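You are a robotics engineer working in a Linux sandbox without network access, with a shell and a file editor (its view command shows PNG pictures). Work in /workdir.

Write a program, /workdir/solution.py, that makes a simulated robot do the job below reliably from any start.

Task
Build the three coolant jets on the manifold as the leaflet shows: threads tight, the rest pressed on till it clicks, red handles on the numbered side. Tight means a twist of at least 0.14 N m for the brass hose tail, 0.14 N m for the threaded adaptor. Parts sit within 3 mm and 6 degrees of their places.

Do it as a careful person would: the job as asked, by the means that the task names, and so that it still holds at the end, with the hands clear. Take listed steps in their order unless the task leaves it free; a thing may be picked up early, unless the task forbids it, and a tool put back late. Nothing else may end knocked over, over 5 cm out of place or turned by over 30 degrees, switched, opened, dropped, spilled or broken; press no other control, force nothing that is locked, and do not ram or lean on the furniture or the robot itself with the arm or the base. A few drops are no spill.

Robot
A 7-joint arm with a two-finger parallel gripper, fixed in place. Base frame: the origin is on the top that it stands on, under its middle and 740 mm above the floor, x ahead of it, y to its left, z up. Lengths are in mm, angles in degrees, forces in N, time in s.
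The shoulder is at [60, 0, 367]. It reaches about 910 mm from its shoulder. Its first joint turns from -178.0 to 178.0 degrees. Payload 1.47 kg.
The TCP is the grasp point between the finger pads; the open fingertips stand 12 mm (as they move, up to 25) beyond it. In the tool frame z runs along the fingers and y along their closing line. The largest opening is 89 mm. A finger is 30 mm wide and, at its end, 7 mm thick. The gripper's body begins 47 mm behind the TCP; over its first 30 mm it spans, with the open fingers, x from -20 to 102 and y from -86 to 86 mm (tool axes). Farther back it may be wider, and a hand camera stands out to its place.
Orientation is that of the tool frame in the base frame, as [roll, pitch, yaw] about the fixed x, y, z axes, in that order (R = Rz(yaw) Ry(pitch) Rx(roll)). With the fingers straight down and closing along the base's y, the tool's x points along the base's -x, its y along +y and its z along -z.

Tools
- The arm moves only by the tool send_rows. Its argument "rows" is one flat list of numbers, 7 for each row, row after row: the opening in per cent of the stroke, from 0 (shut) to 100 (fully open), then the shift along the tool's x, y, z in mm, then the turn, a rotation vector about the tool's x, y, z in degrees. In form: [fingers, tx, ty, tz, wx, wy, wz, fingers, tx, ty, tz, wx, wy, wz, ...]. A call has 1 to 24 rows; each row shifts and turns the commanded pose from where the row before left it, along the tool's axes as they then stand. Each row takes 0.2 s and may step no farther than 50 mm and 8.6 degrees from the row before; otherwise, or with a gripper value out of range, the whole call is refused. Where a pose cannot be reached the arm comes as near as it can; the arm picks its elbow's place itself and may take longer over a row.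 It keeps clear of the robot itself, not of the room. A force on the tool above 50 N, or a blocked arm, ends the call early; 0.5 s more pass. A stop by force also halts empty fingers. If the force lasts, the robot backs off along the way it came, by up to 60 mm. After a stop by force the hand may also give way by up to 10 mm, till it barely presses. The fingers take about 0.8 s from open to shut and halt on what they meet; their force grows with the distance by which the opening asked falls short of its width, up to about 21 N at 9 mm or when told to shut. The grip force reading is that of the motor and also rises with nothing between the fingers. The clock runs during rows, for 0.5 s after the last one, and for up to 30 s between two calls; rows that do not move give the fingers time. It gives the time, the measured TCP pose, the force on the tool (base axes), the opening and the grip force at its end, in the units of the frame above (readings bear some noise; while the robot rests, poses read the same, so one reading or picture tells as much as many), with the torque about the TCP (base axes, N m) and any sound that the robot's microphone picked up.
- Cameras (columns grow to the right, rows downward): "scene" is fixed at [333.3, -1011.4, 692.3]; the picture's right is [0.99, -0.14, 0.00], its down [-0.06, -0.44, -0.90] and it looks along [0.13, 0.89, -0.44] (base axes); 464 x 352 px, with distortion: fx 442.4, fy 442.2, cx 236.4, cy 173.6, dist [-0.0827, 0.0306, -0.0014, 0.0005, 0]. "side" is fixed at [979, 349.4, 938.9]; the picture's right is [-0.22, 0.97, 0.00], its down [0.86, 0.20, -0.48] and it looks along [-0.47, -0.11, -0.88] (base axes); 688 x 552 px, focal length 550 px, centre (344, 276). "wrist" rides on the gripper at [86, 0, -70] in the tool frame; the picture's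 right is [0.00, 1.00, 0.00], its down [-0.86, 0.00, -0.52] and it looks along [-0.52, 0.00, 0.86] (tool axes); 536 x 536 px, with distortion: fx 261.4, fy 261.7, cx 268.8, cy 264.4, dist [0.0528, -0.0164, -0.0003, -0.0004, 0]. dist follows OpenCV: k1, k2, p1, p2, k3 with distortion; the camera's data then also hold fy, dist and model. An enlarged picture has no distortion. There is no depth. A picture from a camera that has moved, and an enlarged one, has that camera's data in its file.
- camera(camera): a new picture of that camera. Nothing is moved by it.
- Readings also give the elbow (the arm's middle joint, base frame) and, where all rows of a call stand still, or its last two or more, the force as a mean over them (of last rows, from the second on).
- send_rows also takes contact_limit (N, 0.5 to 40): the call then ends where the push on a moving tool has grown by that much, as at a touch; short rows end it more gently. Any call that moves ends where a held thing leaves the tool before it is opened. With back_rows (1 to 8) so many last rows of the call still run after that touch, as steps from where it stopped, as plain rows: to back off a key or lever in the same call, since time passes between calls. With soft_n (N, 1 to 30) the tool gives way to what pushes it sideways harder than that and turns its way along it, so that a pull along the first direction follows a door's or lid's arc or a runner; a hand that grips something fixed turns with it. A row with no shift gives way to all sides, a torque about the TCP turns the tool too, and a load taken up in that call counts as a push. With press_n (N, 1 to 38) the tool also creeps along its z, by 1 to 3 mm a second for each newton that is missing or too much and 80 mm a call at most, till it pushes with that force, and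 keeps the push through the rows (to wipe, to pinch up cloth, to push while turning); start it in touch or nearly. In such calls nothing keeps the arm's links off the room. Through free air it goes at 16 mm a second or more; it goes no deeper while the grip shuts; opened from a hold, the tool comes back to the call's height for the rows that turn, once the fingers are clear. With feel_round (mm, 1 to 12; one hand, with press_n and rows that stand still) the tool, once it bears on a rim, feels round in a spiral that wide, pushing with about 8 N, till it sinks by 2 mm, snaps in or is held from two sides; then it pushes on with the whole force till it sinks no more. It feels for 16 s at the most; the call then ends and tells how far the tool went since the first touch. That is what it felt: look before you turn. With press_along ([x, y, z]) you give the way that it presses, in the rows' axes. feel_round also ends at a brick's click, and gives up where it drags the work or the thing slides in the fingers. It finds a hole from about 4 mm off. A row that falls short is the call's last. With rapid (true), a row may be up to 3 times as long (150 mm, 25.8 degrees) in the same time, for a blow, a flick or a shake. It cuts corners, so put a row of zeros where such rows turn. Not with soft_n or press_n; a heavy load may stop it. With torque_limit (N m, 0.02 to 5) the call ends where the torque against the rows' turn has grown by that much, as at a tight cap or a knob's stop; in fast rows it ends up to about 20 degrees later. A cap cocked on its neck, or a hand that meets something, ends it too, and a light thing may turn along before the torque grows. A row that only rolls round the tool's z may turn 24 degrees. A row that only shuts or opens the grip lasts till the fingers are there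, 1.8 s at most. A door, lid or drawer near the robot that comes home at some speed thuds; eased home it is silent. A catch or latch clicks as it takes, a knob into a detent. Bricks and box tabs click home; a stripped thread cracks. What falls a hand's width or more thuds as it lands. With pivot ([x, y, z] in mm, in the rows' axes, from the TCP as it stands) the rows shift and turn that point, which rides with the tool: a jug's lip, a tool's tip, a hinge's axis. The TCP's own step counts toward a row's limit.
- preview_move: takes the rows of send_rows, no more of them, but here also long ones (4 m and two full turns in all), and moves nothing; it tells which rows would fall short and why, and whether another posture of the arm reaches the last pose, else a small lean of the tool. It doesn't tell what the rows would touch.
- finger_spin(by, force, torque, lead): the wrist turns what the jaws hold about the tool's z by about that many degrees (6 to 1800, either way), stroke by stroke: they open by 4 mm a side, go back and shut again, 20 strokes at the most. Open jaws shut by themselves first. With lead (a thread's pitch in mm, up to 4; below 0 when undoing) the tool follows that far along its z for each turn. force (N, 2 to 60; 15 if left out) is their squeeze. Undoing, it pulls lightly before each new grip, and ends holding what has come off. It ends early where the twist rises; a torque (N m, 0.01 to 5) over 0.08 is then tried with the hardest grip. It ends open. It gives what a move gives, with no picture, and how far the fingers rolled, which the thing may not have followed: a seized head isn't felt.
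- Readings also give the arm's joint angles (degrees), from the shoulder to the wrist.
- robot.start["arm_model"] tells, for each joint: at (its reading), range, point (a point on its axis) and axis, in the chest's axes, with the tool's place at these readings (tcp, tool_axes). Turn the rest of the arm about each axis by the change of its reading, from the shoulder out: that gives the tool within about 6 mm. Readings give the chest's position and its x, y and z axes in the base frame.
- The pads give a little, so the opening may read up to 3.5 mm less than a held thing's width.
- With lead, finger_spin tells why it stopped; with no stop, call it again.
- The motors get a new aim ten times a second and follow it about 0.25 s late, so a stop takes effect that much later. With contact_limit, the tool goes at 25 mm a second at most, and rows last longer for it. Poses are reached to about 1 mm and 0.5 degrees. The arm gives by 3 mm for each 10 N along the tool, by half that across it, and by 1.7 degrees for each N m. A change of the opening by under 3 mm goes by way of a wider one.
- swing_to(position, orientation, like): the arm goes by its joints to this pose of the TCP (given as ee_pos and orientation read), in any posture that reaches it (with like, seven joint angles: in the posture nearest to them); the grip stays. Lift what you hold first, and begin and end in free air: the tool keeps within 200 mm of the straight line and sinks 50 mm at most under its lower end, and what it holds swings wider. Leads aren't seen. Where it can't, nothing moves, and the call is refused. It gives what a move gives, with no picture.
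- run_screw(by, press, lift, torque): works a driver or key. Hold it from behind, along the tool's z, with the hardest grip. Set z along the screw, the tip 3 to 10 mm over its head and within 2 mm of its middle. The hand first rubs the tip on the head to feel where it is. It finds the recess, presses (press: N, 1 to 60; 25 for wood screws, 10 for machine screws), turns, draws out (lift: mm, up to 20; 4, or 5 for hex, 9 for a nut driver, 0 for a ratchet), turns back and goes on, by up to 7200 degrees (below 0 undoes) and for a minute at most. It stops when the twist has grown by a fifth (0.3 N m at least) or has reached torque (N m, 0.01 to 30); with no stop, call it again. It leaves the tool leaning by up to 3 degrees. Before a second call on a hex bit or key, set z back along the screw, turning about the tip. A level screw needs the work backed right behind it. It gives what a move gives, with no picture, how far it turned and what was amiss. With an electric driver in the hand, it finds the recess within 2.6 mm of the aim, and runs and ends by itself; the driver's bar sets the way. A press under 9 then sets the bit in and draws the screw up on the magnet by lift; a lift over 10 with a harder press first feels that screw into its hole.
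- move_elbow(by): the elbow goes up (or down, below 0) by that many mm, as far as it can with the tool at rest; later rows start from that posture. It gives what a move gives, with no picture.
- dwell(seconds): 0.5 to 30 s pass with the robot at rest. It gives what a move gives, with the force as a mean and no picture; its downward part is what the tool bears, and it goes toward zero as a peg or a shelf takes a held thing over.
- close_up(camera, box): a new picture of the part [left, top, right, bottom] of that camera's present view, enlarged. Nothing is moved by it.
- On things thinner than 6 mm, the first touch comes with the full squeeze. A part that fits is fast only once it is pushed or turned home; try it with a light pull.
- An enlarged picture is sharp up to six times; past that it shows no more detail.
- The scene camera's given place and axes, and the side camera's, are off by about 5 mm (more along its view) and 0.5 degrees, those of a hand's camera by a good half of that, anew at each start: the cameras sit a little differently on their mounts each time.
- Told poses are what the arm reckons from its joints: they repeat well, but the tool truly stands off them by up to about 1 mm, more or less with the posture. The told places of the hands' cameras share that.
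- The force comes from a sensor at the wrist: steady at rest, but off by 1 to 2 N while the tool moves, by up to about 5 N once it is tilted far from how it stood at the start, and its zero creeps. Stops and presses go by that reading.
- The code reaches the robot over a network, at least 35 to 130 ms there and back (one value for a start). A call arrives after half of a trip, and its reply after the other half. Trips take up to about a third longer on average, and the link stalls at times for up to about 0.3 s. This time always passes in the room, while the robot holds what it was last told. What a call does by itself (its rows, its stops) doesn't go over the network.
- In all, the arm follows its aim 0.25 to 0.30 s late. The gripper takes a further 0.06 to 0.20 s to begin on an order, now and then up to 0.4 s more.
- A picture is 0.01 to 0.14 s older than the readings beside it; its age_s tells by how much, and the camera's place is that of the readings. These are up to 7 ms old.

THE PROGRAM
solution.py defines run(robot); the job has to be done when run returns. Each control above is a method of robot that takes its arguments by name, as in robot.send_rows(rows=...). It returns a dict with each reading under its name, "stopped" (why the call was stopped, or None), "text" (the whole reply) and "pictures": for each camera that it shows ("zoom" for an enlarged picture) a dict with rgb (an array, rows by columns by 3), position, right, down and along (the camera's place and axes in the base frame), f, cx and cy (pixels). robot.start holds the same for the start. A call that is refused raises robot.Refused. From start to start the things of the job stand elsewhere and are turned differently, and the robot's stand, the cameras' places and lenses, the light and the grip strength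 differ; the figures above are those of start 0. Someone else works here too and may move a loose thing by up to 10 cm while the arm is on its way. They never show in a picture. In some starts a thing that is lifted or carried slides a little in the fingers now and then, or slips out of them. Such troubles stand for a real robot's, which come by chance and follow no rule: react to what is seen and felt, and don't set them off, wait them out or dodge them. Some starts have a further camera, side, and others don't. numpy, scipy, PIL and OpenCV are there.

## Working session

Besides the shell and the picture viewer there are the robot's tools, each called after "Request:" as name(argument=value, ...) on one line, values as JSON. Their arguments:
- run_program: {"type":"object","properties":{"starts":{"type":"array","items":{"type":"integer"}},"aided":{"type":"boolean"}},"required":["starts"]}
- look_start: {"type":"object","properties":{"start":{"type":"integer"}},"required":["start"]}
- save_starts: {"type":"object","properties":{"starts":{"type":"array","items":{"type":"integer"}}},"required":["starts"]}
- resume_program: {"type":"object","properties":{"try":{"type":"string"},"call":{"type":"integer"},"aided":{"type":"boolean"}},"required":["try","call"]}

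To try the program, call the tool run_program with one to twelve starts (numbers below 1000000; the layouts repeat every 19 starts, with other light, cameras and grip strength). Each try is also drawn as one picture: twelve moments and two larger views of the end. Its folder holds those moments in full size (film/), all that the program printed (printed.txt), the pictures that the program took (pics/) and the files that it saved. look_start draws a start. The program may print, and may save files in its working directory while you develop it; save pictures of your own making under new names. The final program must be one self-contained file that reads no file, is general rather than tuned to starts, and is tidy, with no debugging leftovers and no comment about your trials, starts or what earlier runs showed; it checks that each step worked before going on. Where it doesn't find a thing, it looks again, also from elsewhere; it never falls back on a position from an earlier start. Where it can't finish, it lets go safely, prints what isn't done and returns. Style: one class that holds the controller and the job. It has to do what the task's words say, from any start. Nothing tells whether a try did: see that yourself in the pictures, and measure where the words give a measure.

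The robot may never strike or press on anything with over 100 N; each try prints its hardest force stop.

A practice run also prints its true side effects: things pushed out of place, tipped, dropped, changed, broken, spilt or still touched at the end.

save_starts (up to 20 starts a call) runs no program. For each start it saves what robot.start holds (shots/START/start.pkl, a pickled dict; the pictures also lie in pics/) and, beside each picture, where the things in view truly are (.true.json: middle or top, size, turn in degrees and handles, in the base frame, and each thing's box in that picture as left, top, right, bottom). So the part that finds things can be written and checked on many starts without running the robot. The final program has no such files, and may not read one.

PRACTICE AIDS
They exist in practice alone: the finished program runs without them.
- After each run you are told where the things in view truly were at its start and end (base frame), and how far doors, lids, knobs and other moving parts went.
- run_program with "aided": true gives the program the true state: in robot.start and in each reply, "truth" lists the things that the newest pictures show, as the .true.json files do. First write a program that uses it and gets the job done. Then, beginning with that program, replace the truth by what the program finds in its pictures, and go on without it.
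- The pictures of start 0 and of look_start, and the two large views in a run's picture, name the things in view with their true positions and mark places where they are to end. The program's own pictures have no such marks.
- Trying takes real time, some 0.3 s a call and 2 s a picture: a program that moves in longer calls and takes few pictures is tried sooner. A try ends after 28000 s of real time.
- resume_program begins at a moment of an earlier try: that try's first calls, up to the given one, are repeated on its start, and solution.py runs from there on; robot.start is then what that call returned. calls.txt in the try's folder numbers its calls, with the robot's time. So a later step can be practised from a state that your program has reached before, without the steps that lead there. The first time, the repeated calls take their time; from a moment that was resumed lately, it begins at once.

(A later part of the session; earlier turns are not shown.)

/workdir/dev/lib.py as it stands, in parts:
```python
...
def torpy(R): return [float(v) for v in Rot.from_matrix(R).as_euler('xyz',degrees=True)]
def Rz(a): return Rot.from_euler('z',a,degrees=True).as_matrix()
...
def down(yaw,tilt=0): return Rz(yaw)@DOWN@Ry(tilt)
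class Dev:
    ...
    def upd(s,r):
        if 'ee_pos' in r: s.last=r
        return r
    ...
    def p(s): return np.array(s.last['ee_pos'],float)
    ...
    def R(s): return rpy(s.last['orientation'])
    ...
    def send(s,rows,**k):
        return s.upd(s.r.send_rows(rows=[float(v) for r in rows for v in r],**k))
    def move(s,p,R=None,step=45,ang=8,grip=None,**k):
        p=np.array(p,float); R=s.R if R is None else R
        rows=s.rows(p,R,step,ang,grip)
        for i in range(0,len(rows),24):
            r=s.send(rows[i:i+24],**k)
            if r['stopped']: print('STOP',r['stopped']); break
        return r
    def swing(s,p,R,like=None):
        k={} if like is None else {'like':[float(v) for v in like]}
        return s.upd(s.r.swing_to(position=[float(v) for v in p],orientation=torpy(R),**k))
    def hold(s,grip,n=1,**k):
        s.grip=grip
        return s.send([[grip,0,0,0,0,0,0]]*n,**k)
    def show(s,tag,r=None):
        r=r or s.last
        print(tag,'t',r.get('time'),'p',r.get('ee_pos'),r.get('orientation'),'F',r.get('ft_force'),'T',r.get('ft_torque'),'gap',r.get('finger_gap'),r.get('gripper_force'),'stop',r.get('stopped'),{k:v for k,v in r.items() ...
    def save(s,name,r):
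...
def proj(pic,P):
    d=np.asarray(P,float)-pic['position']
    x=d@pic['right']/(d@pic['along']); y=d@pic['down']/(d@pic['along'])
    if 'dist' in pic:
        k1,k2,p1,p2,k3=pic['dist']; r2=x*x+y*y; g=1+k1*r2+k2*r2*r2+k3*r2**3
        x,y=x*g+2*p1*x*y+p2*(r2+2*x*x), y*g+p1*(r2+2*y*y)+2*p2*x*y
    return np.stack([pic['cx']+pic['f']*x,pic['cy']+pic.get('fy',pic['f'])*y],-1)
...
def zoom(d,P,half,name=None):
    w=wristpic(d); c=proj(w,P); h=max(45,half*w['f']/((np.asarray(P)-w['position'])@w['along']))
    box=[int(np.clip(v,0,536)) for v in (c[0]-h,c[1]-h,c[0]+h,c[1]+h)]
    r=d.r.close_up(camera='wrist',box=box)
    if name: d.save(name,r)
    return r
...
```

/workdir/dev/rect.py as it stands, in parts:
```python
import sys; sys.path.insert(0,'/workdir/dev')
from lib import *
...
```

```bash
cd /workdir; cat > dev/mont.py <<'EOF'
import sys,cv2,pickle,numpy as np
def load(f):
    if f.endswith('.pkl'): return list(pickle.load(open(f,'rb'))['pictures'].values())[0]['rgb'][...,::-1]
    return cv2.imread(f)
def mont(ims,n,s,out='/workdir/m1.png'):
    L=[]
    for i in ims:
        k=s/max(i.shape[:2]); j=cv2.resize(np.ascontiguousarray(i),None,fx=k,fy=k,interpolation=cv2.INTER_AREA)[:s,:s]; L.append(j)
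    h=max(j.shape[0] for j in L); w=max(j.shape[1] for j in L)
    o=np.zeros((h*(-(-len(L)//n)),w*n,3),np.uint8)
    for k,j in enumerate(L): o[k//n*h:k//n*h+j.shape[0],k%n*w:k%n*w+j.shape[1]]=j
    cv2.imwrite(out,o)
if __name__=='__main__': mont([load(f) for f in sys.argv[3:]],int(sys.argv[1]),int(sys.argv[2]))
EOF
R=runs/006_start0; python3 dev/mont.py 3 480 $R/man0.pkl $R/man3.pkl $R/man5.pkl $R/grey.pkl $R/stand.pkl $R/man1.pkl
python3 - <<'EOF'
import sys; sys.path.insert(0,'/workdir/dev')
from lib import *
import cv2
ims=[]
for n,ax in [('gx',0),('gy',1),('gy2',1)]:
    d=pickle.load(open(f'/workdir/runs/006_start0/{n}.pkl','rb')); pic=d['pictures']['zoom']; p,R=d['pose']
    S=2; w=130
    a,z=np.meshgrid(np.arange(-w*S,w*S)/S,np.arange(-290*S,40*S)/S)
    P=p+a[...,None]*R[:,ax]+z[...,None]*R[:,2]
    q=proj(pic,P).astype(np.float32); im=cv2.remap(pic['rgb'][...,::-1].copy(),q[...,0],q[...,1],1)
    im=(255*(im/255.)**.6).astype(np.uint8); o=im.copy()
    for k in range(-120,121,20): cv2.line(o,((k+w)*S,0),((k+w)*S,9999),(255,255,0),1); cv2.putText(im,str(k),((k+w)*S-10,10),0,.35,(0,0,255))
    for k in range(-280,40,20): cv2.line(o,(0,(k+290)*S),(9999,(k+290)*S),(255,255,0),1); cv2.putText(im,str(k),(0,(k+290)*S),0,.4,(0,0,255))
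    ims.append(cv2.addWeighted(im,.7,o,.3,0))
cv2.imwrite('/workdir/m2.png',np.hstack(ims))
EOF
```

```text
(no output)
```

View /workdir/m1.png

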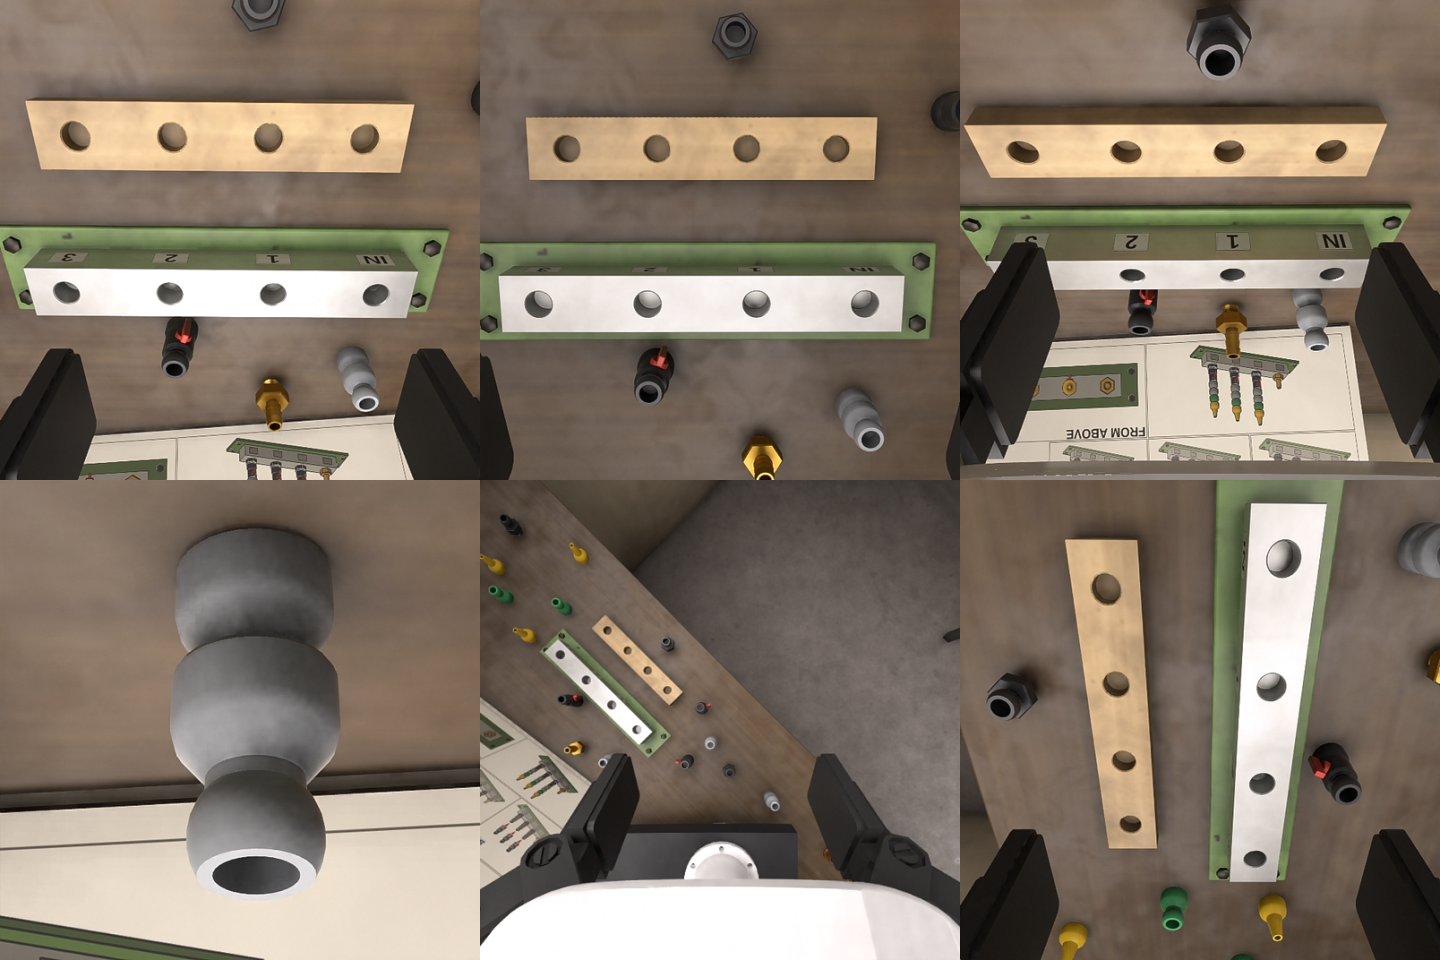

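View /workdir/m2.png

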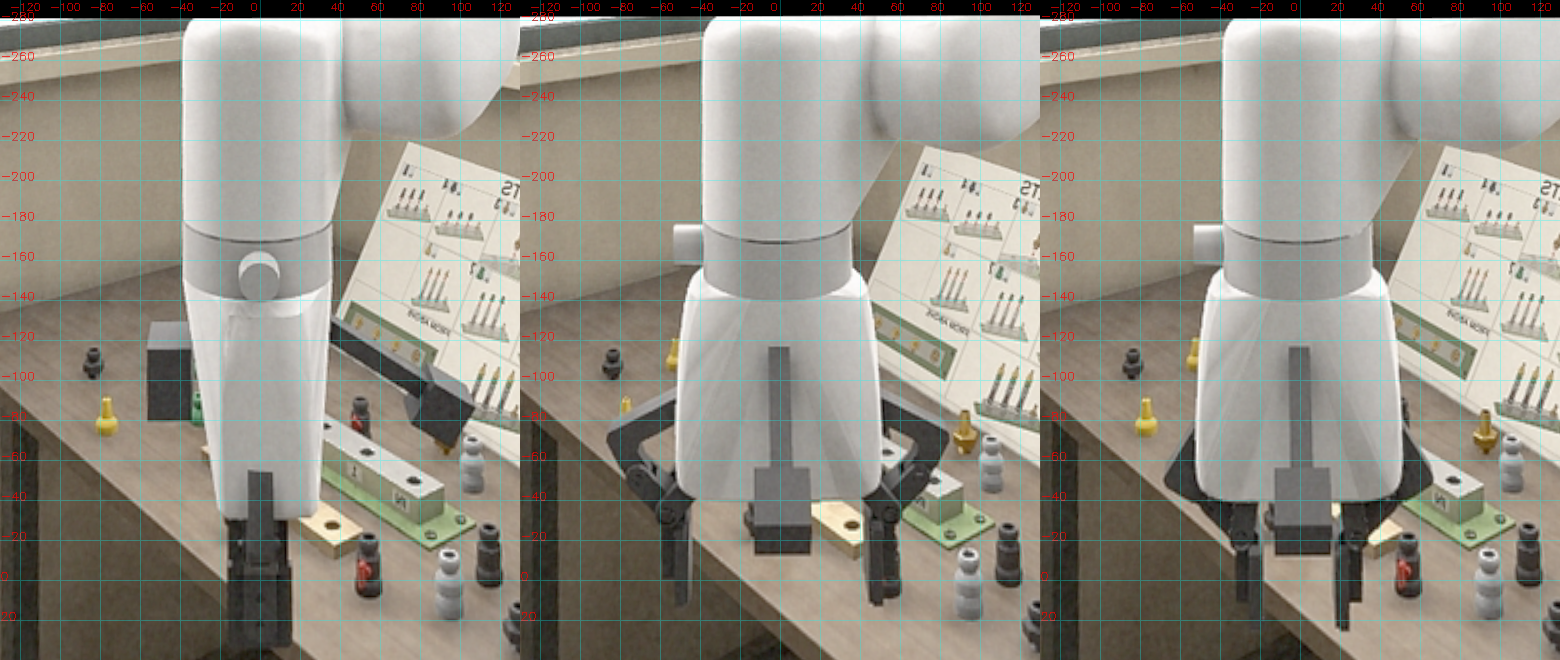

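```bash
cd /workdir; cat > dev/man0.py <<'EOF'
import sys; sys.path.insert(0,'/workdir/dev')
from lib import *
import cv2
from scipy.optimize import least_squares
from scipy.ndimage import map_coordinates
V=[pickle.load(open(f'runs/006_start0/man{i}.pkl','rb')) for i in range(6)]
def corr(v,c):
    pic=dict(v['pictures']['zoom']); p,R=v['pose']
    pic['position']=pic['position']+R@c[:3]; M=R@Rot.from_rotvec(np.radians(c[3:])).as_matrix()@R.T
    for k in('right','down','along'): pic[k]=M@pic[k]
    return pic
def back(pic,uv,z):
    d=pic['along']+pic['right']*(uv[0]-pic['cx'])/pic['f']+pic['down']*(uv[1]-pic['cy'])/pic['f']
    return pic['position']+d*(z-pic['position'][2])/d[2]
k=536/480
pic=V[0]['pictures']['zoom']
A=back(pic,np.array([375,294])*k,36);B=back(pic,np.array([66,292])*k,36); print(A,B,np.linalg.norm(A-B))
t=np.linspace(0,2*np.pi,40,endpoint=False)
def model(x):
    R=Rz(x[2]); o=np.array([x[0],x[1],0])
    P=[];T=[]
    for i in range(4):
        P.append(np.c_[(i-1.5)*x[4]+x[5]*np.cos(t),x[5]*np.sin(t),0*t+x[3]]);T.append(np.c_[-np.sin(t),np.cos(t),0*t])
    s=np.linspace(-.9,.9,30)
    for (a,b,z) in [(x[6],x[7],x[3]),(x[8],x[9],6)]:
        for sg in(1,-1):
            P.append(np.c_[s*a,0*s+sg*b,0*s+z]);T.append(np.c_[1+0*s,0*s,0*s])
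            P.append(np.c_[0*s[::3]+sg*a,s[::3]*b,0*s[::3]+z]);T.append(np.c_[0*s[::3],1+0*s[::3],0*s[::3]])
    return np.vstack(P)@R.T+o,np.vstack(T)@R.T
m=(A+B)/2
x=np.array([m[0],m[1],np.degrees(np.arctan2(*(B-A)[[1,0]])),36,70,8.5,130,18,152,32,0,0,0,0,0,0])
for rng in (9,6,4,3,2):
    obs=[]
    for v in V:
        pic=corr(v,x[10:]); P,T=model(x); q=proj(pic,P); n=proj(pic,P+.1*T)-q; n=np.c_[-n[:,1],n[:,0]]; n/=np.linalg.norm(n,axis=1)[:,None]
        s=np.arange(-rng-1,rng+1.01,.25); im=cv2.GaussianBlur(pic['rgb'].astype(np.float32),(0,0),.7)
        S=(q[:,None]+s[None,:,None]*n[:,None]).astype(np.float32); pr=cv2.remap(im,S[...,0],S[...,1],cv2.INTER_CUBIC)
        g=np.linalg.norm(pr[:,8:]-pr[:,:-8],axis=2); j=g.argmax(1); ok=(g.max(1)>25)&(q>5).all(1)&(q<530).all(1)
        obs.append((q+s[4:-4][j][:,None]*n,n,ok))
    def res(x):
        P,T=model(x); return np.concatenate([((proj(corr(v,x[10:]),P)-e)*n).sum(1)[ok] for v,(e,n,ok) in zip(V,obs)])
    r=least_squares(res,x,loss='cauchy',f_scale=.6); x=r.x; print(x.round(2),np.median(abs(r.fun)),len(r.fun))
pickle.dump(x,open('dev/man0.pkl','wb'))
for v in V:
    pic=corr(v,x[10:]); P,T=model(x); print(v['pose'][0],torpy(v['pose'][1]))
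EOF
python3 dev/man0.py
```

```text
[314.73402969 169.58204838  36.        ] [459.75056544 314.71464254  36.        ] 205.16643372095302
[ 3.8654e+02  2.4447e+02  4.4920e+01  3.7240e+01  6.9960e+01  8.8100e+00
  1.2961e+02  1.8740e+01  1.5969e+02  3.4330e+01  6.5000e-01 -2.1900e+00
 -7.1800e+00 -1.7000e-01  2.2000e-01 -7.0000e-02] 0.3695017849350908 1795
[ 3.8655e+02  2.4445e+02  4.4940e+01  3.7250e+01  6.9920e+01  8.9800e+00
  1.2950e+02  1.8720e+01  1.5964e+02  3.4290e+01  7.1000e-01 -2.0400e+00
 -6.9900e+00 -1.4000e-01  1.9000e-01 -7.0000e-02] 0.31259709001439734 1789
[ 3.8656e+02  2.4444e+02  4.4930e+01  3.7200e+01  6.9930e+01  8.9800e+00
  1.2952e+02  1.8730e+01  1.5961e+02  3.4320e+01  7.7000e-01 -2.0800e+00
 -6.9400e+00 -1.4000e-01  1.8000e-01 -7.0000e-02] 0.272975184285127 1765
[ 3.8657e+02  2.4444e+02  4.4930e+01  3.7250e+01  6.9920e+01  8.9800e+00
  1.2951e+02  1.8730e+01  1.5963e+02  3.4310e+01  7.4000e-01 -2.0800e+00
 -6.9600e+00 -1.5000e-01  1.9000e-01 -7.0000e-02] 0.25897135588361286 1758
[ 3.8657e+02  2.4444e+02  4.4930e+01  3.7150e+01  6.9910e+01  8.9800e+00
  1.2950e+02  1.8730e+01  1.5956e+02  3.4330e+01  7.8000e-01 -2.0800e+00
 -6.8000e+00 -1.5000e-01  1.7000e-01 -6.0000e-02] 0.26132803065596755 1731
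[422.1 188.2 201.7] [-179.9, -0.2000000000000003, -44.60000000000001]
[388.  188.2 201.9] [179.79999999999998, -0.1000000000000065, -134.7]
[388.2 222.4 201.9] [-179.8, 0.2000000000000003, 135.0]
[411.5 198.4 315.2] [179.9, -19.899999999999984, -45.0]
[398.8 211.3 314.9] [-179.89999999999998, -19.99999999999999, 135.3]
[483.8 125.4 139.5] [179.6, 14.900000000000002, -45.099999999999994]
```

```bash
cd /workdir; cat >> dev/lib.py <<'EOF'
def port(i): return np.array([386.57,244.44,0])+Rz(44.93)@np.array([(i-1.5)*70,0,37.])
def tr(d,name,near):
    r=zoom(d,near,40)
    L=[t for t in r['truth'] if name in t['name']]
    if not L: print('  no truth'); return
    t=min(L,key=lambda t:np.linalg.norm(np.array(t['centre'])-near)); print('  truth',t['centre'],'yaw',t['yaw'],'tilt',t['tilt'],t['foot_top_z']); return t
def brief(d,tag):
    r=d.last; ex=[l for l in r['text'].split('\n') if not l.startswith(('time','ee_pos','orient','ft_','finger_gap','gripper_f','joint','elbow','chest','mean force'))]
    print(tag,r['ee_pos'],r['orientation'],'F',r['ft_force'],'T',r['ft_torque'],'g',r['finger_gap'],r['gripper_force'],'J7',r['joint angles'][6],ex)
EOF
cat > solution.py <<'EOF'
import sys
sys.path.insert(0,'/workdir/dev')
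from lib import *
def run(robot):
    d=Dev(robot)
    d.swing([450,200,250],down(25),like=[25,0,0,120,0,60,-150])
    T=np.array([272,298,0.])
    d.swing(T+[0,0,150],down(107),like=[50,0,0,120,0,60,120]); d.hold(45); brief(d,'above')
    d.move(T+[0,0,37]); brief(d,'down')
    d.hold(0); brief(d,'shut'); tr(d,'tail',d.p)
    d.move(T+[0,0,110]); brief(d,'up'); tr(d,'tail',d.p)
    P=port(0)
    d.move(P+[0,0,70]); d.move(P+[0,0,42]); brief(d,'over'); tr(d,'tail',d.p)
    d.move(P+[0,0,20],contact_limit=4,step=2); brief(d,'touch'); tr(d,'tail',d.p)
    for i in range(3):
        d.upd(robot.finger_spin(by=360,lead=1.5,torque=0.25)); brief(d,'spin'); tr(d,'tail',d.p)
EOF
```

```text
(no output)
```

Request:
run_program(starts=[0], aided=true)

```text
start 0: the program ran to its end; ended at 106 s after 19 calls; force stops 0; side effects: none; picture: runs/007_start0/film.png
truly, at the start (base frame, mm): brass hose tail middle [272.0, 298.0, 23.0], turned -43.0 degrees; threaded adaptor middle [488.0, 112.0, 18.0], turned 27.0 degrees; threaded adaptor middle [224.0, -17.0, 18.0], turned 42.0 degrees; threaded adaptor middle [722.0, 423.0, 18.0], turned -60.0 degrees; coolant valve middle [372.0, 303.0, 25.0], turned 23.0 degrees; coolant valve middle [243.0, 76.0, 25.0], turned 172.0 degrees; coolant valve middle [357.0, 38.0, 25.0], turned 20.0 degrees; long grey hose piece middle [248.0, 228.0, 26.0], turned -33.0 degrees; long grey hose piece middle [164.0, -104.0, 26.0], turned -154.0 degrees; long grey hose piece middle [282.0, 21.0, 26.0], turned -132.0 degrees; short green hose piece middle [564.0, 328.0, 16.0], turned 102.0 degrees; short green hose piece middle [585.0, 448.0, 16.0], turned -13.0 degrees; short green hose piece middle [547.0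, 551.0, 16.0], turned 122.0 degrees; yellow nozzle middle [506.0, 402.0, 19.0], turned 159.0 degrees; yellow nozzle middle [646.0, 463.0, 19.0], turned -15.0 degrees; yellow nozzle middle [671.0, 292.0, 19.0], turned 113.0 degrees
truly, at the end (base frame, mm): brass hose tail middle [311.0, 170.0, 50.0], turned 17.0 degrees; threaded adaptor middle [488.0, 112.0, 18.0], turned 27.0 degrees; threaded adaptor middle [224.0, -17.0, 18.0], turned 42.0 degrees; threaded adaptor middle [722.0, 423.0, 18.0], turned -60.0 degrees; coolant valve middle [372.0, 303.0, 25.0], turned 23.0 degrees; coolant valve middle [243.0, 76.0, 25.0], turned 172.0 degrees; coolant valve middle [357.0, 38.0, 25.0], turned 20.0 degrees; long grey hose piece middle [248.0, 228.0, 26.0], turned -33.0 degrees; long grey hose piece middle [164.0, -104.0, 26.0], turned -154.0 degrees; long grey hose piece middle [282.0, 21.0, 26.0], turned -132.0 degrees; short green hose piece middle [564.0, 328.0, 16.0], turned 102.0 degrees; short green hose piece middle [585.0, 448.0, 16.0], turned -13.0 degrees; short green hose piece middle [547.0, 551.0, 16.0], turned 122.0 degrees; yellow nozzle middle [506.0, 402.0, 19.0], turned 159.0 degrees; yellow nozzle middle [646.0, 463.0, 19.0], turned -15.0 degrees; yellow nozzle middle [671.0, 292.0, 19.0], turned 113.0 degrees
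above [271.5, 298.1, 149.9] [-180.0, 0.0, -72.9] F [0.1, -0.5, 0.0] T [0.07, 0.02, 0.0] g 40.2 0.1 J7 127.6 []
down [272.6, 297.9, 37.2] [179.9, 0.0, -72.9] F [-0.3, -0.5, 0.3] T [0.08, -0.04, 0.01] g 40.2 0.1 J7 126.0 []
shut [272.2, 297.5, 37.1] [179.9, 0.0, -72.9] F [-0.1, -0.3, 0.6] T [0.05, 0.01, 0.0] g 25.0 21.2 J7 126.0 []
  truth [272.0, 298.0, 23.0] yaw -43.0 tilt 0 [0.0, 47.0]
up [272.0, 297.9, 110.1] [179.9, 0.0, -72.9] F [0.0, -0.4, -0.8] T [0.07, 0.0, 0.01] g 25.0 21.1 J7 126.8 []
  truth [272.0, 299.0, 96.0] yaw -43.0 tilt 0 [73.0, 120.0]
over [312.4, 170.6, 79.1] [179.9, 0.0, -72.9] F [0.1, -0.6, -0.3] T [0.08, 0.02, 0.01] g 25.0 20.8 J7 102.5 []
  truth [312.0, 171.0, 65.0] yaw -43.0 tilt 0 [42.0, 89.0]
STOP stopped in row 5: the force on the tool changed by as much as was asked; the commanded pose now lies on the row's line, as far along as the tool got
touch [313.3, 170.7, 73.5] [179.9, 0.0, -72.9] F [0.2, -0.6, 0.0] T [0.1, 0.01, 0.0] g 25.0 21.1 J7 101.5 ["stopped in row 5: the force on the tool changed by as much as was asked; the commanded pose now lies on the row's line, as far along as the tool got"]
  truth [313.0, 171.0, 59.0] yaw -43.0 tilt 0 [36.0, 83.0]
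spin [311.2, 170.3, 71.8] [-179.9, 0.2, -73.4] F [0.3, -0.4, -0.1] T [0.06, 0.03, 0.0] g 37.8 0.1 J7 91.0 ['fingers rolled: 360.0', 'strokes: 4']
  truth [311.0, 170.0, 52.0] yaw 17.0 tilt 0 [29.0, 76.0]
spin [311.4, 169.7, 69.7] [-179.6, 0.0, -73.3] F [0.5, -0.1, 0.1] T [0.01, 0.07, 0.0] g 35.9 0.0 J7 92.3 ['fingers rolled: 360.0', 'strokes: 4']
  truth [311.0, 170.0, 51.0] yaw 17.0 tilt 0 [28.0, 74.0]
spin [311.1, 169.9, 68.1] [-179.2, 0.2, -73.4] F [0.4, -0.1, 0.2] T [0.02, 0.07, 0.0] g 37.1 0.0 J7 91.9 ['fingers rolled: 360.0', 'strokes: 4']
  truth [311.0, 170.0, 50.0] yaw 17.0 tilt 0 [27.0, 73.0]
```

```bash
cd /workdir; cat > solution.py <<'EOF'
import sys
sys.path.insert(0,'/workdir/dev')
from lib import *
def run(robot):
    d=Dev(robot)
    robot.start['pictures']=pickle.load(open('/workdir/shots/0/start.pkl','rb'))['pictures']
    s0=pickle.load(open('/workdir/shots/0/start.pkl','rb'))
    class R_: 
        start=s0
        def __getattr__(s,k): return getattr(robot,k)
    d.r=R_()
    for i in range(2):
        d.upd(robot.finger_spin(by=720,lead=1.3,torque=0.25)); brief(d,'spin'); tr(d,'tail',d.p)
    d.hold(45); d.move(d.p+[0,0,80])
    T=np.array([488,112,0.])
    d.move(T+[0,0,150],down(117)); d.move(T+[0,0,37]); d.hold(0); brief(d,'shut')
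    d.move(T+[0,0,110]); P=port(1)
    d.move(P+[0,0,73]); d.move(P+[1.5,0,42]); brief(d,'over'); tr(d,'adap',d.p)
    d.move(P+[1.5,0,20],contact_limit=4,step=2); brief(d,'touch'); tr(d,'adap',d.p)
    d.hold(0,3,press_n=8,feel_round=4); brief(d,'feel'); tr(d,'adap',d.p)
    d.upd(robot.finger_spin(by=1800,lead=1.3,torque=0.25)); brief(d,'spin'); tr(d,'adap',d.p)
EOF
```

```text
(no output)
```

Request:
resume_program(try="007_start0", call=19, aided=true)

```text
start 0: the program ran to its end; ended at 223 s after 19 calls; force stops 0; side effects: none; picture: runs/008_start0/film.png
truly, at the start (base frame, mm): brass hose tail middle [272.0, 298.0, 23.0], turned -43.0 degrees; threaded adaptor middle [488.0, 112.0, 18.0], turned 27.0 degrees; threaded adaptor middle [224.0, -17.0, 18.0], turned 42.0 degrees; threaded adaptor middle [722.0, 423.0, 18.0], turned -60.0 degrees; coolant valve middle [372.0, 303.0, 25.0], turned 23.0 degrees; coolant valve middle [243.0, 76.0, 25.0], turned 172.0 degrees; coolant valve middle [357.0, 38.0, 25.0], turned 20.0 degrees; long grey hose piece middle [248.0, 228.0, 26.0], turned -33.0 degrees; long grey hose piece middle [164.0, -104.0, 26.0], turned -154.0 degrees; long grey hose piece middle [282.0, 21.0, 26.0], turned -132.0 degrees; short green hose piece middle [564.0, 328.0, 16.0], turned 102.0 degrees; short green hose piece middle [585.0, 448.0, 16.0], turned -13.0 degrees; short green hose piece middle [547.0, 551.0, 16.0], turned 122.0 degrees; yellow nozzle middle [506.0, 402.0, 19.0], turned 159.0 degrees; yellow nozzle middle [646.0, 463.0, 19.0], turned -15.0 degrees; yellow nozzle middle [671.0, 292.0, 19.0], turned 113.0 degrees
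truly, at the end (base frame, mm): brass hose tail middle [311.0, 170.0, 49.0], turned -120.0 degrees; threaded adaptor middle [361.0, 219.0, 45.0], turned 107.0 degrees; threaded adaptor middle [224.0, -17.0, 18.0], turned 42.0 degrees; threaded adaptor middle [722.0, 423.0, 18.0], turned -60.0 degrees; coolant valve middle [372.0, 303.0, 25.0], turned 23.0 degrees; coolant valve middle [243.0, 76.0, 25.0], turned 172.0 degrees; coolant valve middle [357.0, 38.0, 25.0], turned 20.0 degrees; long grey hose piece middle [248.0, 228.0, 26.0], turned -33.0 degrees; long grey hose piece middle [164.0, -104.0, 26.0], turned -154.0 degrees; long grey hose piece middle [282.0, 21.0, 26.0], turned -132.0 degrees; short green hose piece middle [564.0, 328.0, 16.0], turned 102.0 degrees; short green hose piece middle [585.0, 448.0, 16.0], turned -13.0 degrees; short green hose piece middle [547.0, 551.0, 16.0], turned 122.0 degrees; yellow nozzle middle [506.0, 402.0, 19.0], turned 159.0 degrees; yellow nozzle middle [646.0, 463.0, 19.0], turned -15.0 degrees; yellow nozzle middle [671.0, 292.0, 19.0], turned 113.0 degrees
spin [310.7, 169.4, 68.8] [-179.5, -1.3, 26.4] F [0.5, -0.2, 0.0] T [0.03, 0.08, 0.01] g 36.7 0.1 J7 12.1 ['fingers rolled: 127.0', 'strokes: 4', 'stopped: the twist at the wrist rose to the torque asked for']
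  truth [311.0, 170.0, 49.0] yaw -120.0 tilt 0 [26.0, 73.0]
spin [311.2, 169.7, 69.2] [-179.6, -1.5, 27.2] F [0.6, -0.2, 0.0] T [0.03, 0.08, 0.01] g 37.4 0.1 J7 12.0 ['fingers rolled: 0.0', 'strokes: 2', 'stopped: the twist at the wrist rose to the torque asked for']
  truth [311.0, 170.0, 49.0] yaw -120.0 tilt 0 [26.0, 73.0]
shut [488.0, 112.1, 36.7] [179.6, 0.0, -63.1] F [0.4, -0.3, -0.2] T [0.04, 0.07, 0.0] g 25.0 20.6 J7 79.7 []
over [364.5, 220.2, 79.1] [179.6, 0.0, -63.1] F [0.4, -0.3, 0.0] T [0.04, 0.07, 0.0] g 25.0 20.9 J7 102.9 []
  truth [364.0, 219.0, 61.0] yaw 27.0 tilt 1 [42.0, 79.0]
STOP stopped in row 6: the force on the tool changed by as much as was asked; the commanded pose now lies on the row's line, as far along as the tool got
touch [363.8, 220.0, 72.8] [179.6, 0.0, -63.1] F [0.3, -0.4, 0.8] T [0.03, 0.07, 0.0] g 25.0 21.2 J7 103.2 ["stopped in row 6: the force on the tool changed by as much as was asked; the commanded pose now lies on the row's line, as far along as the tool got"]
  truth [364.0, 219.0, 54.0] yaw 27.0 tilt 1 [36.0, 73.0]
feel [360.3, 220.2, 67.0] [180.0, 0.0, -63.2] F [1.0, -0.2, 0.5] T [0.14, 0.0, -0.01] g 25.0 21.4 J7 103.9 ['the tool went since the first touch: [-3.6, -0.1, -5.7]', 'stopped in row 3: it sank and bears again, or is held from two sides; the commanded pose is now the measured one']
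  truth [361.0, 219.0, 48.0] yaw 27.0 tilt 0 [30.0, 67.0]
spin [360.9, 219.2, 63.5] [179.4, -0.3, -163.6] F [0.3, -0.3, 0.2] T [0.04, 0.05, 0.0] g 37.4 0.0 J7 171.0 ['fingers rolled: 1000.0', 'strokes: 7']
  truth [361.0, 219.0, 45.0] yaw 107.0 tilt 0 [26.0, 63.0]
```

```bash
cd /workdir; cat >> dev/lib.py <<'EOF'
def resumed(robot,start):
    d=Dev(robot); s0=pickle.load(open(f'/workdir/shots/{start}/start.pkl','rb'))
    class R_:
        start=s0
        def __getattr__(s,k): return getattr(robot,k)
    d.r=R_()
    if 'ee_pos' not in robot.start: d.upd(robot.dwell(seconds=0.5))
    return d
def tiny(d,tag=''):
    r=d.last; ex=[l[:90] for l in r['text'].split('\n') if not l.startswith(('time','ee_pos','orient','ft_','finger_gap','gripper_f','joint','elbow','chest','mean force'))]
    print(tag,r['ee_pos'],r['ft_force'],r['finger_gap'],*ex)
EOF
cat > solution.py <<'EOF'
import sys
sys.path.insert(0,'/workdir/dev')
from lib import *
def run(robot):
    d=resumed(robot,0)
    d.upd(robot.finger_spin(by=720,lead=1.3,torque=0.25)); tiny(d,'spin')
    d.hold(45); d.move(d.p+[0,0,100])
    P=np.array([361,219.3,0])
    top=62.5
    for name,T,yaw,tip,h in [('valve',[357,38,0.],110,16,50.5),('grey',[282,21,0.],135,21,52.5),('green',[564,328,0.],135,2,32),('nozzle',[506,402,0.],135,2,38)]:
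        T=np.array(T); g=tip+24.8
        d.move([*d.p[:2],240]); d.swing(T+[0,0,240],down(yaw),like=[30,0,0,120,0,60,90]); d.move(T+[0,0,70]); d.move(T+[0,0,g]); d.hold(0); tiny(d,name)
        d.move(T+[0,0,240]); d.move(P+[0,0,240],down(135)); d.move(P+[0,0,top+g+25]); zoom(d,d.p-[0,0,20],50,name+'_hand'); d.move(P+[0,0,top+g+3])
        d.move(P+[0,0,top+g-15],contact_limit=4,step=2); tiny(d,' t'); 
        for i in range(12):
            r=d.send([[0,0,0,1.5,0,0,0],[0,0,0,0,0,0,0],[0,0,0,0,0,0,0]]); print(' ',r['ee_pos'][2],r['ft_force'][2],r.get('sound',''),r['stopped'] or '',end=';')
            if 'click' in r['text'] or r['stopped']: print(r['text'].split('\n')[-1]); break
        d.hold(45); d.move(d.p+[0,0,5]); t=tr(d,name,d.p); top=t['foot_top_z'][0]+h
EOF
```

```text
(no output)
```

Request:
resume_program(try="008_start0", call=38, aided=true)

```text
start 0: the program ran to its end; ended at 379 s after 107 calls; force stops 0; side effects: none; picture: runs/009_start0/film.png
truly, at the start (base frame, mm): brass hose tail middle [272.0, 298.0, 23.0], turned -43.0 degrees; threaded adaptor middle [488.0, 112.0, 18.0], turned 27.0 degrees; threaded adaptor middle [224.0, -17.0, 18.0], turned 42.0 degrees; threaded adaptor middle [722.0, 423.0, 18.0], turned -60.0 degrees; coolant valve middle [372.0, 303.0, 25.0], turned 23.0 degrees; coolant valve middle [243.0, 76.0, 25.0], turned 172.0 degrees; coolant valve middle [357.0, 38.0, 25.0], turned 20.0 degrees; long grey hose piece middle [248.0, 228.0, 26.0], turned -33.0 degrees; long grey hose piece middle [164.0, -104.0, 26.0], turned -154.0 degrees; long grey hose piece middle [282.0, 21.0, 26.0], turned -132.0 degrees; short green hose piece middle [564.0, 328.0, 16.0], turned 102.0 degrees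; short green hose piece middle [585.0, 448.0, 16.0], turned -13.0 degrees; short green hose piece middle [547.0, 551.0, 16.0], turned 122.0 degrees; yellow nozzle middle [506.0, 402.0, 19.0], turned 159.0 degrees; yellow nozzle middle [646.0, 463.0, 19.0], turned -15.0 degrees; yellow nozzle middle [671.0, 292.0, 19.0], turned 113.0 degrees
truly, at the end (base frame, mm): brass hose tail middle [311.0, 170.0, 49.0], turned -120.0 degrees; threaded adaptor middle [361.0, 219.0, 44.0], turned 27.0 degrees; threaded adaptor middle [224.0, -17.0, 18.0], turned 42.0 degrees; threaded adaptor middle [722.0, 423.0, 18.0], turned -60.0 degrees; coolant valve middle [372.0, 303.0, 25.0], turned 23.0 degrees; coolant valve middle [243.0, 76.0, 25.0], turned 172.0 degrees; coolant valve middle [364.0, 217.0, 76.0], turned 47.0 degrees; long grey hose piece middle [248.0, 228.0, 26.0], turned -33.0 degrees; long grey hose piece middle [164.0, -104.0, 26.0], turned -154.0 degrees; long grey hose piece middle [361.0, 220.0, 116.0], turned -129.0 degrees; short green hose piece middle [361.0, 220.0, 147.0], turned 101.0 degrees; short green hose piece middle [585.0, 448.0, 16.0], turned -13.0 degrees; short green hose piece middle [547.0, 551.0, 16.0], turned 122.0 degrees; yellow nozzle middle [361.0, 219.0, 170.0], turned 162.0 degrees; yellow nozzle middle [646.0, 463.0, 19.0], turned -15.0 degrees; yellow nozzle middle [671.0, 292.0, 19.0], turned 113.0 degrees
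spin [361.1, 219.6, 63.8] [0.3, -0.4, 0.3] 37.4 fingers rolled: 63.0 strokes: 3 stopped: the twist at the wrist rose to the torque asked for
valve [356.8, 38.2, 40.2] [0.2, -0.3, 0.4] 22.6
STOP stopped in row 4: the force on the tool changed by as much as was asked; the commanded pose now lies on the row's line, as far along as the tool got
 t [361.0, 218.4, 103.0] [0.3, -0.4, 0.9] 22.6 stopped in row 4: the force on the tool changed by as much as was asked; the commanded pos
  103.0 3.3  ;  102.6 8.3  ;  99.5 2.8  ;  97.2 1.4  ;  95.7 1.2  ;  94.2 1.1  ;  93.5 1.2  ;  92.4 2.4  ;  91.3 5.5  ;  91.3 9.6  ;  91.3 15.7  ;  91.3 18.8  ;  truth [364.0, 216.0, 76.0] yaw 45.0 tilt 0 [51.0, 102.0]
grey [281.6, 20.9, 46.1] [0.4, -0.6, 0.7] 26.1
STOP stopped in row 9: the force on the tool changed by as much as was asked; the commanded pose now lies on the row's line, as far along as the tool got
 t [360.6, 219.4, 136.3] [0.0, -1.7, -0.4] 26.1 heard: snap stopped in row 9: the force on the tool changed by as much as was asked; the commanded pos
  136.3 4.7  ;  136.3 8.2  ;  136.2 15.4  ;  136.2 18.7  ;  136.1 22.0  ;  133.9 23.1  ;  132.4 17.0  ;  132.3 19.6  ;  131.4 23.2  ;  130.7 23.0  ;  128.2 22.6  ;  127.5 23.1  ;  truth [361.0, 219.0, 116.0] yaw -129.0 tilt 0 [90.0, 142.0]
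green [563.9, 328.1, 27.6] [0.0, -0.9, 2.3] 25.0
STOP stopped in row 10: the force on the tool changed by as much as was asked; the commanded pose now lies on the row's line, as far along as the tool got
 t [361.8, 219.6, 158.5] [-0.1, -0.3, 0.0] 25.0 heard: snap stopped in row 10: the force on the tool changed by as much as was asked; the commanded po
  158.1 2.5  ;  158.0 5.0  ;  158.0 9.2  ;  157.9 11.1  ;  157.7 13.5  ;  157.4 16.6  ;  157.1 18.3  ;  154.4 16.3  ;  154.3 19.7  ;  152.5 19.0  ;  150.6 18.4  ;  150.4 20.7  ;  truth [361.0, 220.0, 147.0] yaw 99.0 tilt 0 [131.0, 163.0]
nozzle [505.5, 400.9, 25.7] [0.3, -0.3, 3.3] 25.7
STOP stopped in row 8: the force on the tool changed by as much as was asked; the commanded pose now lies on the row's line, as far along as the tool got
 t [361.3, 219.6, 182.8] [0.1, 0.2, 1.5] 25.7 stopped in row 8: the force on the tool changed by as much as was asked; the commanded pos
  183.0 3.0  ;  182.5 5.7  ;  182.1 7.4  ;  181.5 8.6  ;  180.6 9.4  ;  179.9 11.2  ;  179.7 13.3  ;  176.4 10.9  ;  176.0 13.0  ;  175.8 15.1  ;  174.7 16.0  ;  173.7 15.9  ;  truth [361.0, 219.0, 170.0] yaw 162.0 tilt 1 [150.0, 189.0]
```

```bash
cd /workdir; R=runs/009_start0; python3 dev/mont.py 4 380 $R/valve_hand.pkl $R/grey_hand.pkl $R/green_hand.pkl $R/nozzle_hand.pkl; ls $R/film; python3 -c "
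import cv2;print(cv2.imread('$R/film.png').shape)"
```

```text
00_106s.png
01_130s.png
02_150s.png
03_161s.png
04_223s.png
05_258s.png
06_272s.png
07_304s.png
08_321s.png
09_339s.png
10_378s.png
11_379s.png
(1000, 1280, 3)
```

View /workdir/m1.png

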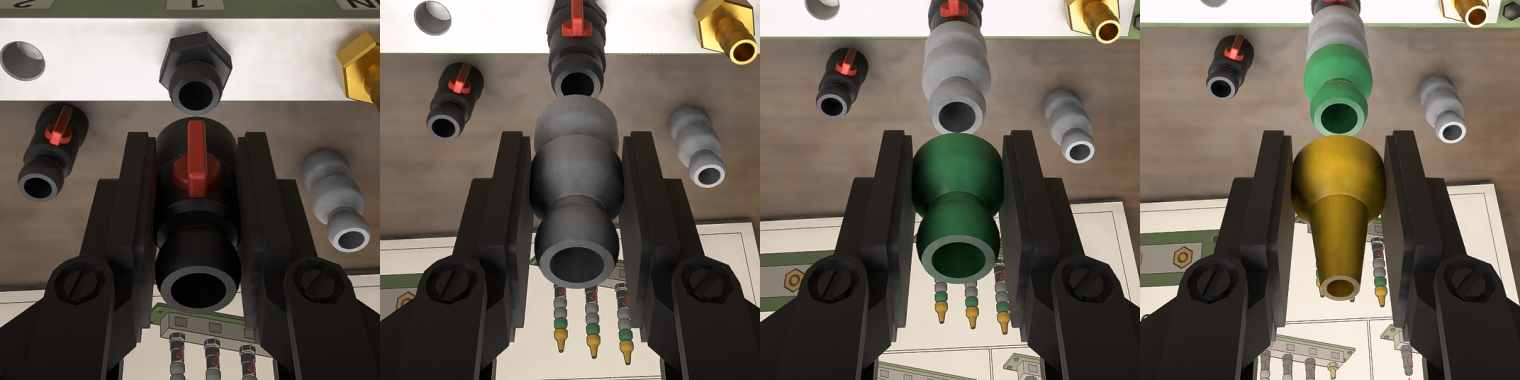

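```bash
cd /workdir; cat > dev/coarse.py <<'EOF'
import sys; sys.path.insert(0,'/workdir/dev')
from lib import *
import cv2,json
from mont import mont
def ortho(pic,z,x0,y0,n,m,s):
    X,Y=np.meshgrid(x0+s*np.arange(n),y0+s*np.arange(m))
    P=np.dstack([X,Y,0*X+z]); q=proj(pic,P).astype(np.float32)
    d=P-pic['position']; c=(d@pic['along'])/np.linalg.norm(d,axis=2); q[c<.5]=-9
    return cv2.remap(pic['rgb'],q[...,0],q[...,1],1)
def green(im):
    f=np.log(im.astype(np.float32)+8); ok=im.max(2)>0
    g=f[...,1]-(.7*f[...,0]+.3*f[...,2]); return np.where(ok,g-np.median(g[ok]),0)
if __name__=='__main__':
    out=[]
    for i in [0,1,5,7,10,13,15,17,18]:
        d=pickle.load(open(f'shots/{i}/start.pkl','rb'))
        im=ortho(d['pictures']['scene'],6,-100,-700,300,460,3)
        out.append(im[...,::-1]); out.append(cv2.cvtColor(np.clip(green(im)*500,0,255).astype(np.uint8),cv2.COLOR_GRAY2BGR))
    mont(out,6,340)
EOF
python3 dev/coarse.py; python3 - <<'EOF'
import pickle,numpy as np
for i in (0,8,13):
    m=pickle.load(open(f'/workdir/shots/{i}/start.pkl','rb'))['arm_model']; print(m['range'],m['point'][0])
EOF
```

```text
[[-175.0, 175.0], [-116.0, 118.0], [-175.0, 175.0], [-3.0, 181.0], [-175.0, 175.0], [-95.0, 178.0], [-175.0, 175.0]] [60.0, 0.0, 0.0]
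[[-175.0, 175.0], [-116.0, 118.0], [-175.0, 175.0], [-3.0, 181.0], [-175.0, 175.0], [-95.0, 178.0], [-175.0, 175.0]] [60.0, 0.0, 0.0]
[[-175.0, 175.0], [-116.0, 118.0], [-175.0, 175.0], [-3.0, 181.0], [-175.0, 175.0], [-95.0, 178.0], [-175.0, 175.0]] [60.0, 0.0, 0.0]
```

View /workdir/m1.png

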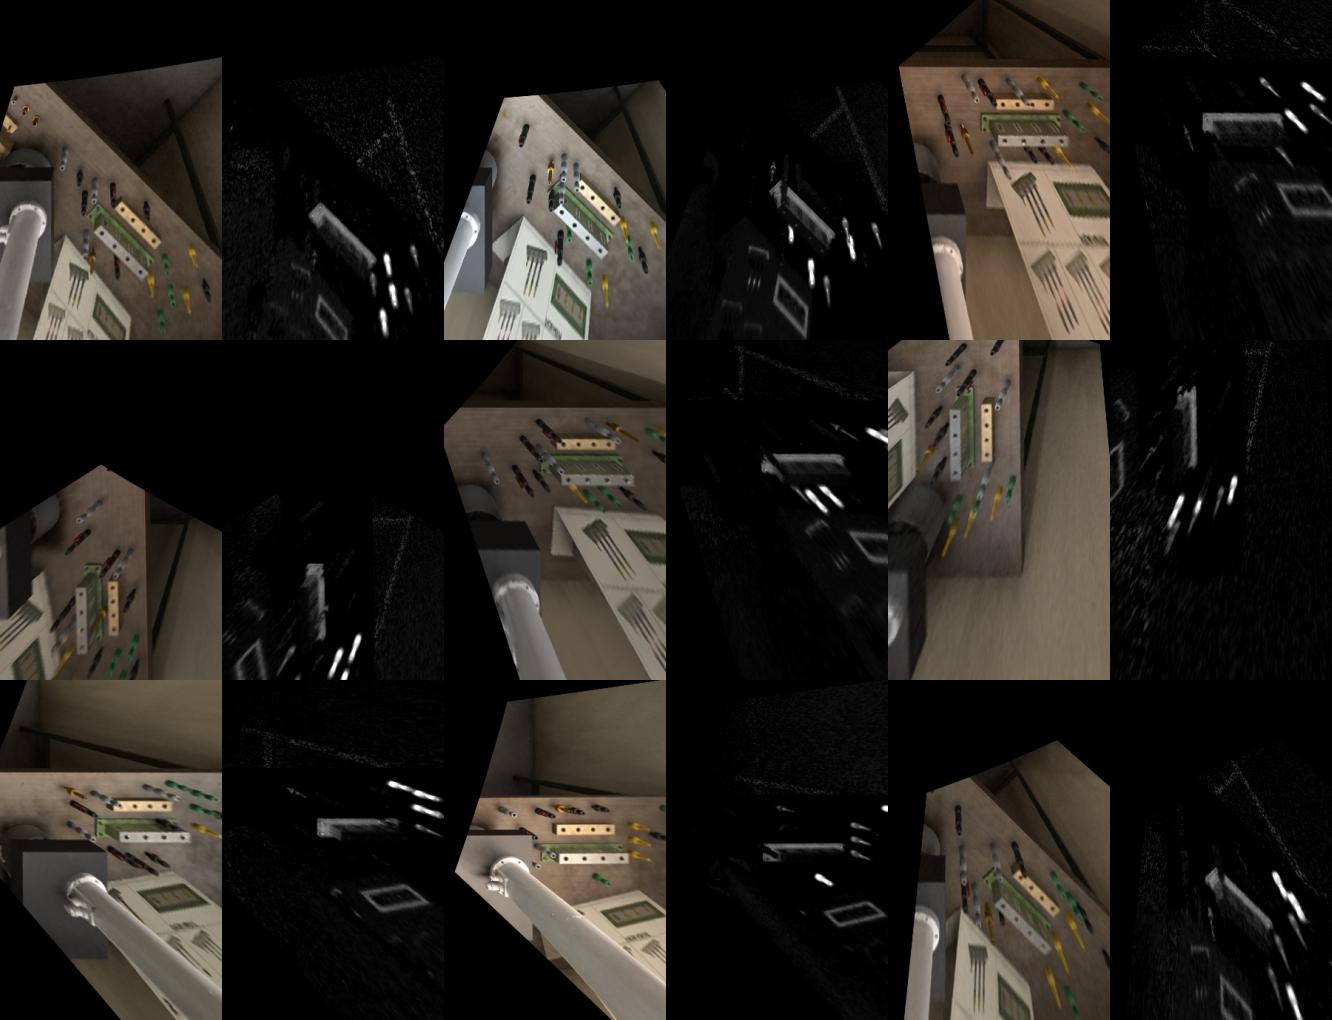

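```bash
cd /workdir; cat >> dev/coarse.py <<'EOF'
def bars(pics):
    s=4; n=420; x0=60-n*s/2; y0=-n*s/2
    out=[]
    for pic in pics:
        im=ortho(pic,6,x0,y0,n,n,s); g=np.clip(cv2.GaussianBlur(green(im).astype(np.float32),(0,0),1),0,.25)
        best=np.zeros((n,n),np.float32); ang=best.copy()
        a,b=np.meshgrid(np.arange(-50,51)*s,np.arange(-50,51)*s)
        for yaw in np.arange(0,180,5):
            c,sn=np.cos(np.radians(yaw)),np.sin(np.radians(yaw)); u=a*c+b*sn; v=-a*sn+b*c
            def f(k): return cv2.filter2D(g,-1,(k/k.sum()).astype(np.float32))
            parts=[f((abs(u-k)<52)&(abs(v)<26)) for k in(-104,0,104)]
            sc=(np.min(parts,0)+np.mean(parts,0))/2-f((abs(u)<195)&(abs(v)<80)&((abs(v)>45)|(abs(u)>170)))
            ang[sc>best]=yaw; best=np.maximum(best,sc)
        X,Y=np.meshgrid(x0+s*np.arange(n),y0+s*np.arange(n)); r=np.hypot(X-60,Y); best[(r<200)|(r>720)]=0
        for k in range(2):
            i=np.unravel_index(best.argmax(),best.shape); out.append((float(best[i]),X[i],Y[i],float(ang[i]))); best[np.hypot(X-X[i],Y-Y[i])<160]=0
    return sorted(out,reverse=True)
EOF
sed -i "s/^if __name__=='__main__':/if False:/" dev/coarse.py
python3 - <<'EOF'
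import sys; sys.path.insert(0,'/workdir/dev')
from coarse import *
for i in range(19):
    d=pickle.load(open(f'/workdir/shots/{i}/start.pkl','rb'))
    print(i,[np.round(b,2).tolist() for b in bars([d['pictures']['scene']])],[np.round(b,2).tolist() for b in bars([d['pictures']['side']])][:1])
EOF
```

```text
0 [[0.14, 388.0, 248.0, 40.0], [0.08, 576.0, 492.0, 95.0]] [[0.11, 388.0, 224.0, 45.0]]
1 [[0.12, 460.0, 160.0, 45.0], [0.06, 588.0, 256.0, 35.0]] [[0.14, 448.0, 188.0, 40.0]]
2 [[0.08, 432.0, -216.0, 175.0], [0.06, 756.0, -88.0, 40.0]] [[0.12, 456.0, -208.0, 0.0]]
3 [[0.11, 456.0, -204.0, 175.0], [0.06, 668.0, -96.0, 170.0]] [[0.11, 448.0, -212.0, 0.0]]
4 [[0.13, 416.0, -148.0, 0.0], [0.11, 652.0, -152.0, 0.0]] [[0.13, 388.0, -164.0, 0.0]]
5 [[0.13, 432.0, -216.0, 0.0], [0.06, 592.0, -212.0, 10.0]] [[0.12, 444.0, -208.0, 0.0]]
6 [[0.11, 444.0, -108.0, 0.0], [0.07, 616.0, -88.0, 15.0]] [[0.11, 448.0, -116.0, 0.0]]
7 [[0.1, 288.0, 356.0, 85.0], [0.09, 396.0, 616.0, 110.0]] [[0.09, 272.0, 384.0, 90.0]]
8 [[0.12, 460.0, 180.0, 40.0], [0.07, 424.0, 336.0, 65.0]] [[0.13, 472.0, 172.0, 45.0]]
9 [[0.1, 444.0, -224.0, 0.0], [0.06, 684.0, -312.0, 35.0]] [[0.12, 460.0, -208.0, 0.0]]
10 [[0.11, 452.0, -212.0, 175.0], [0.05, 528.0, -60.0, 15.0]] [[0.12, 440.0, -228.0, 0.0]]
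11 [[0.13, 444.0, -104.0, 175.0], [0.06, 680.0, -56.0, 30.0]] [[0.14, 436.0, -104.0, 0.0]]
12 [[0.14, 356.0, 200.0, 45.0], [0.06, -448.0, -508.0, 0.0]] [[0.12, 348.0, 188.0, 40.0]]
13 [[0.11, 224.0, -348.0, 90.0], [0.06, 276.0, -36.0, 155.0]] [[0.11, 196.0, -348.0, 90.0]]
14 [[0.13, 436.0, -212.0, 0.0], [0.08, 760.0, -168.0, 60.0]] [[0.11, 440.0, -212.0, 0.0]]
15 [[0.11, 392.0, -108.0, 175.0], [0.08, 680.0, -228.0, 35.0]] [[0.15, 444.0, -108.0, 0.0]]
16 [[0.12, 420.0, -228.0, 175.0], [0.04, 580.0, -176.0, 35.0]] [[0.14, 444.0, -216.0, 0.0]]
17 [[0.09, 456.0, -16.0, 175.0], [0.04, 672.0, 256.0, 0.0]] [[0.15, 436.0, -8.0, 0.0]]
18 [[0.12, 424.0, 188.0, 40.0], [0.1, 624.0, 192.0, 65.0]] [[0.14, 416.0, 196.0, 50.0]]
```

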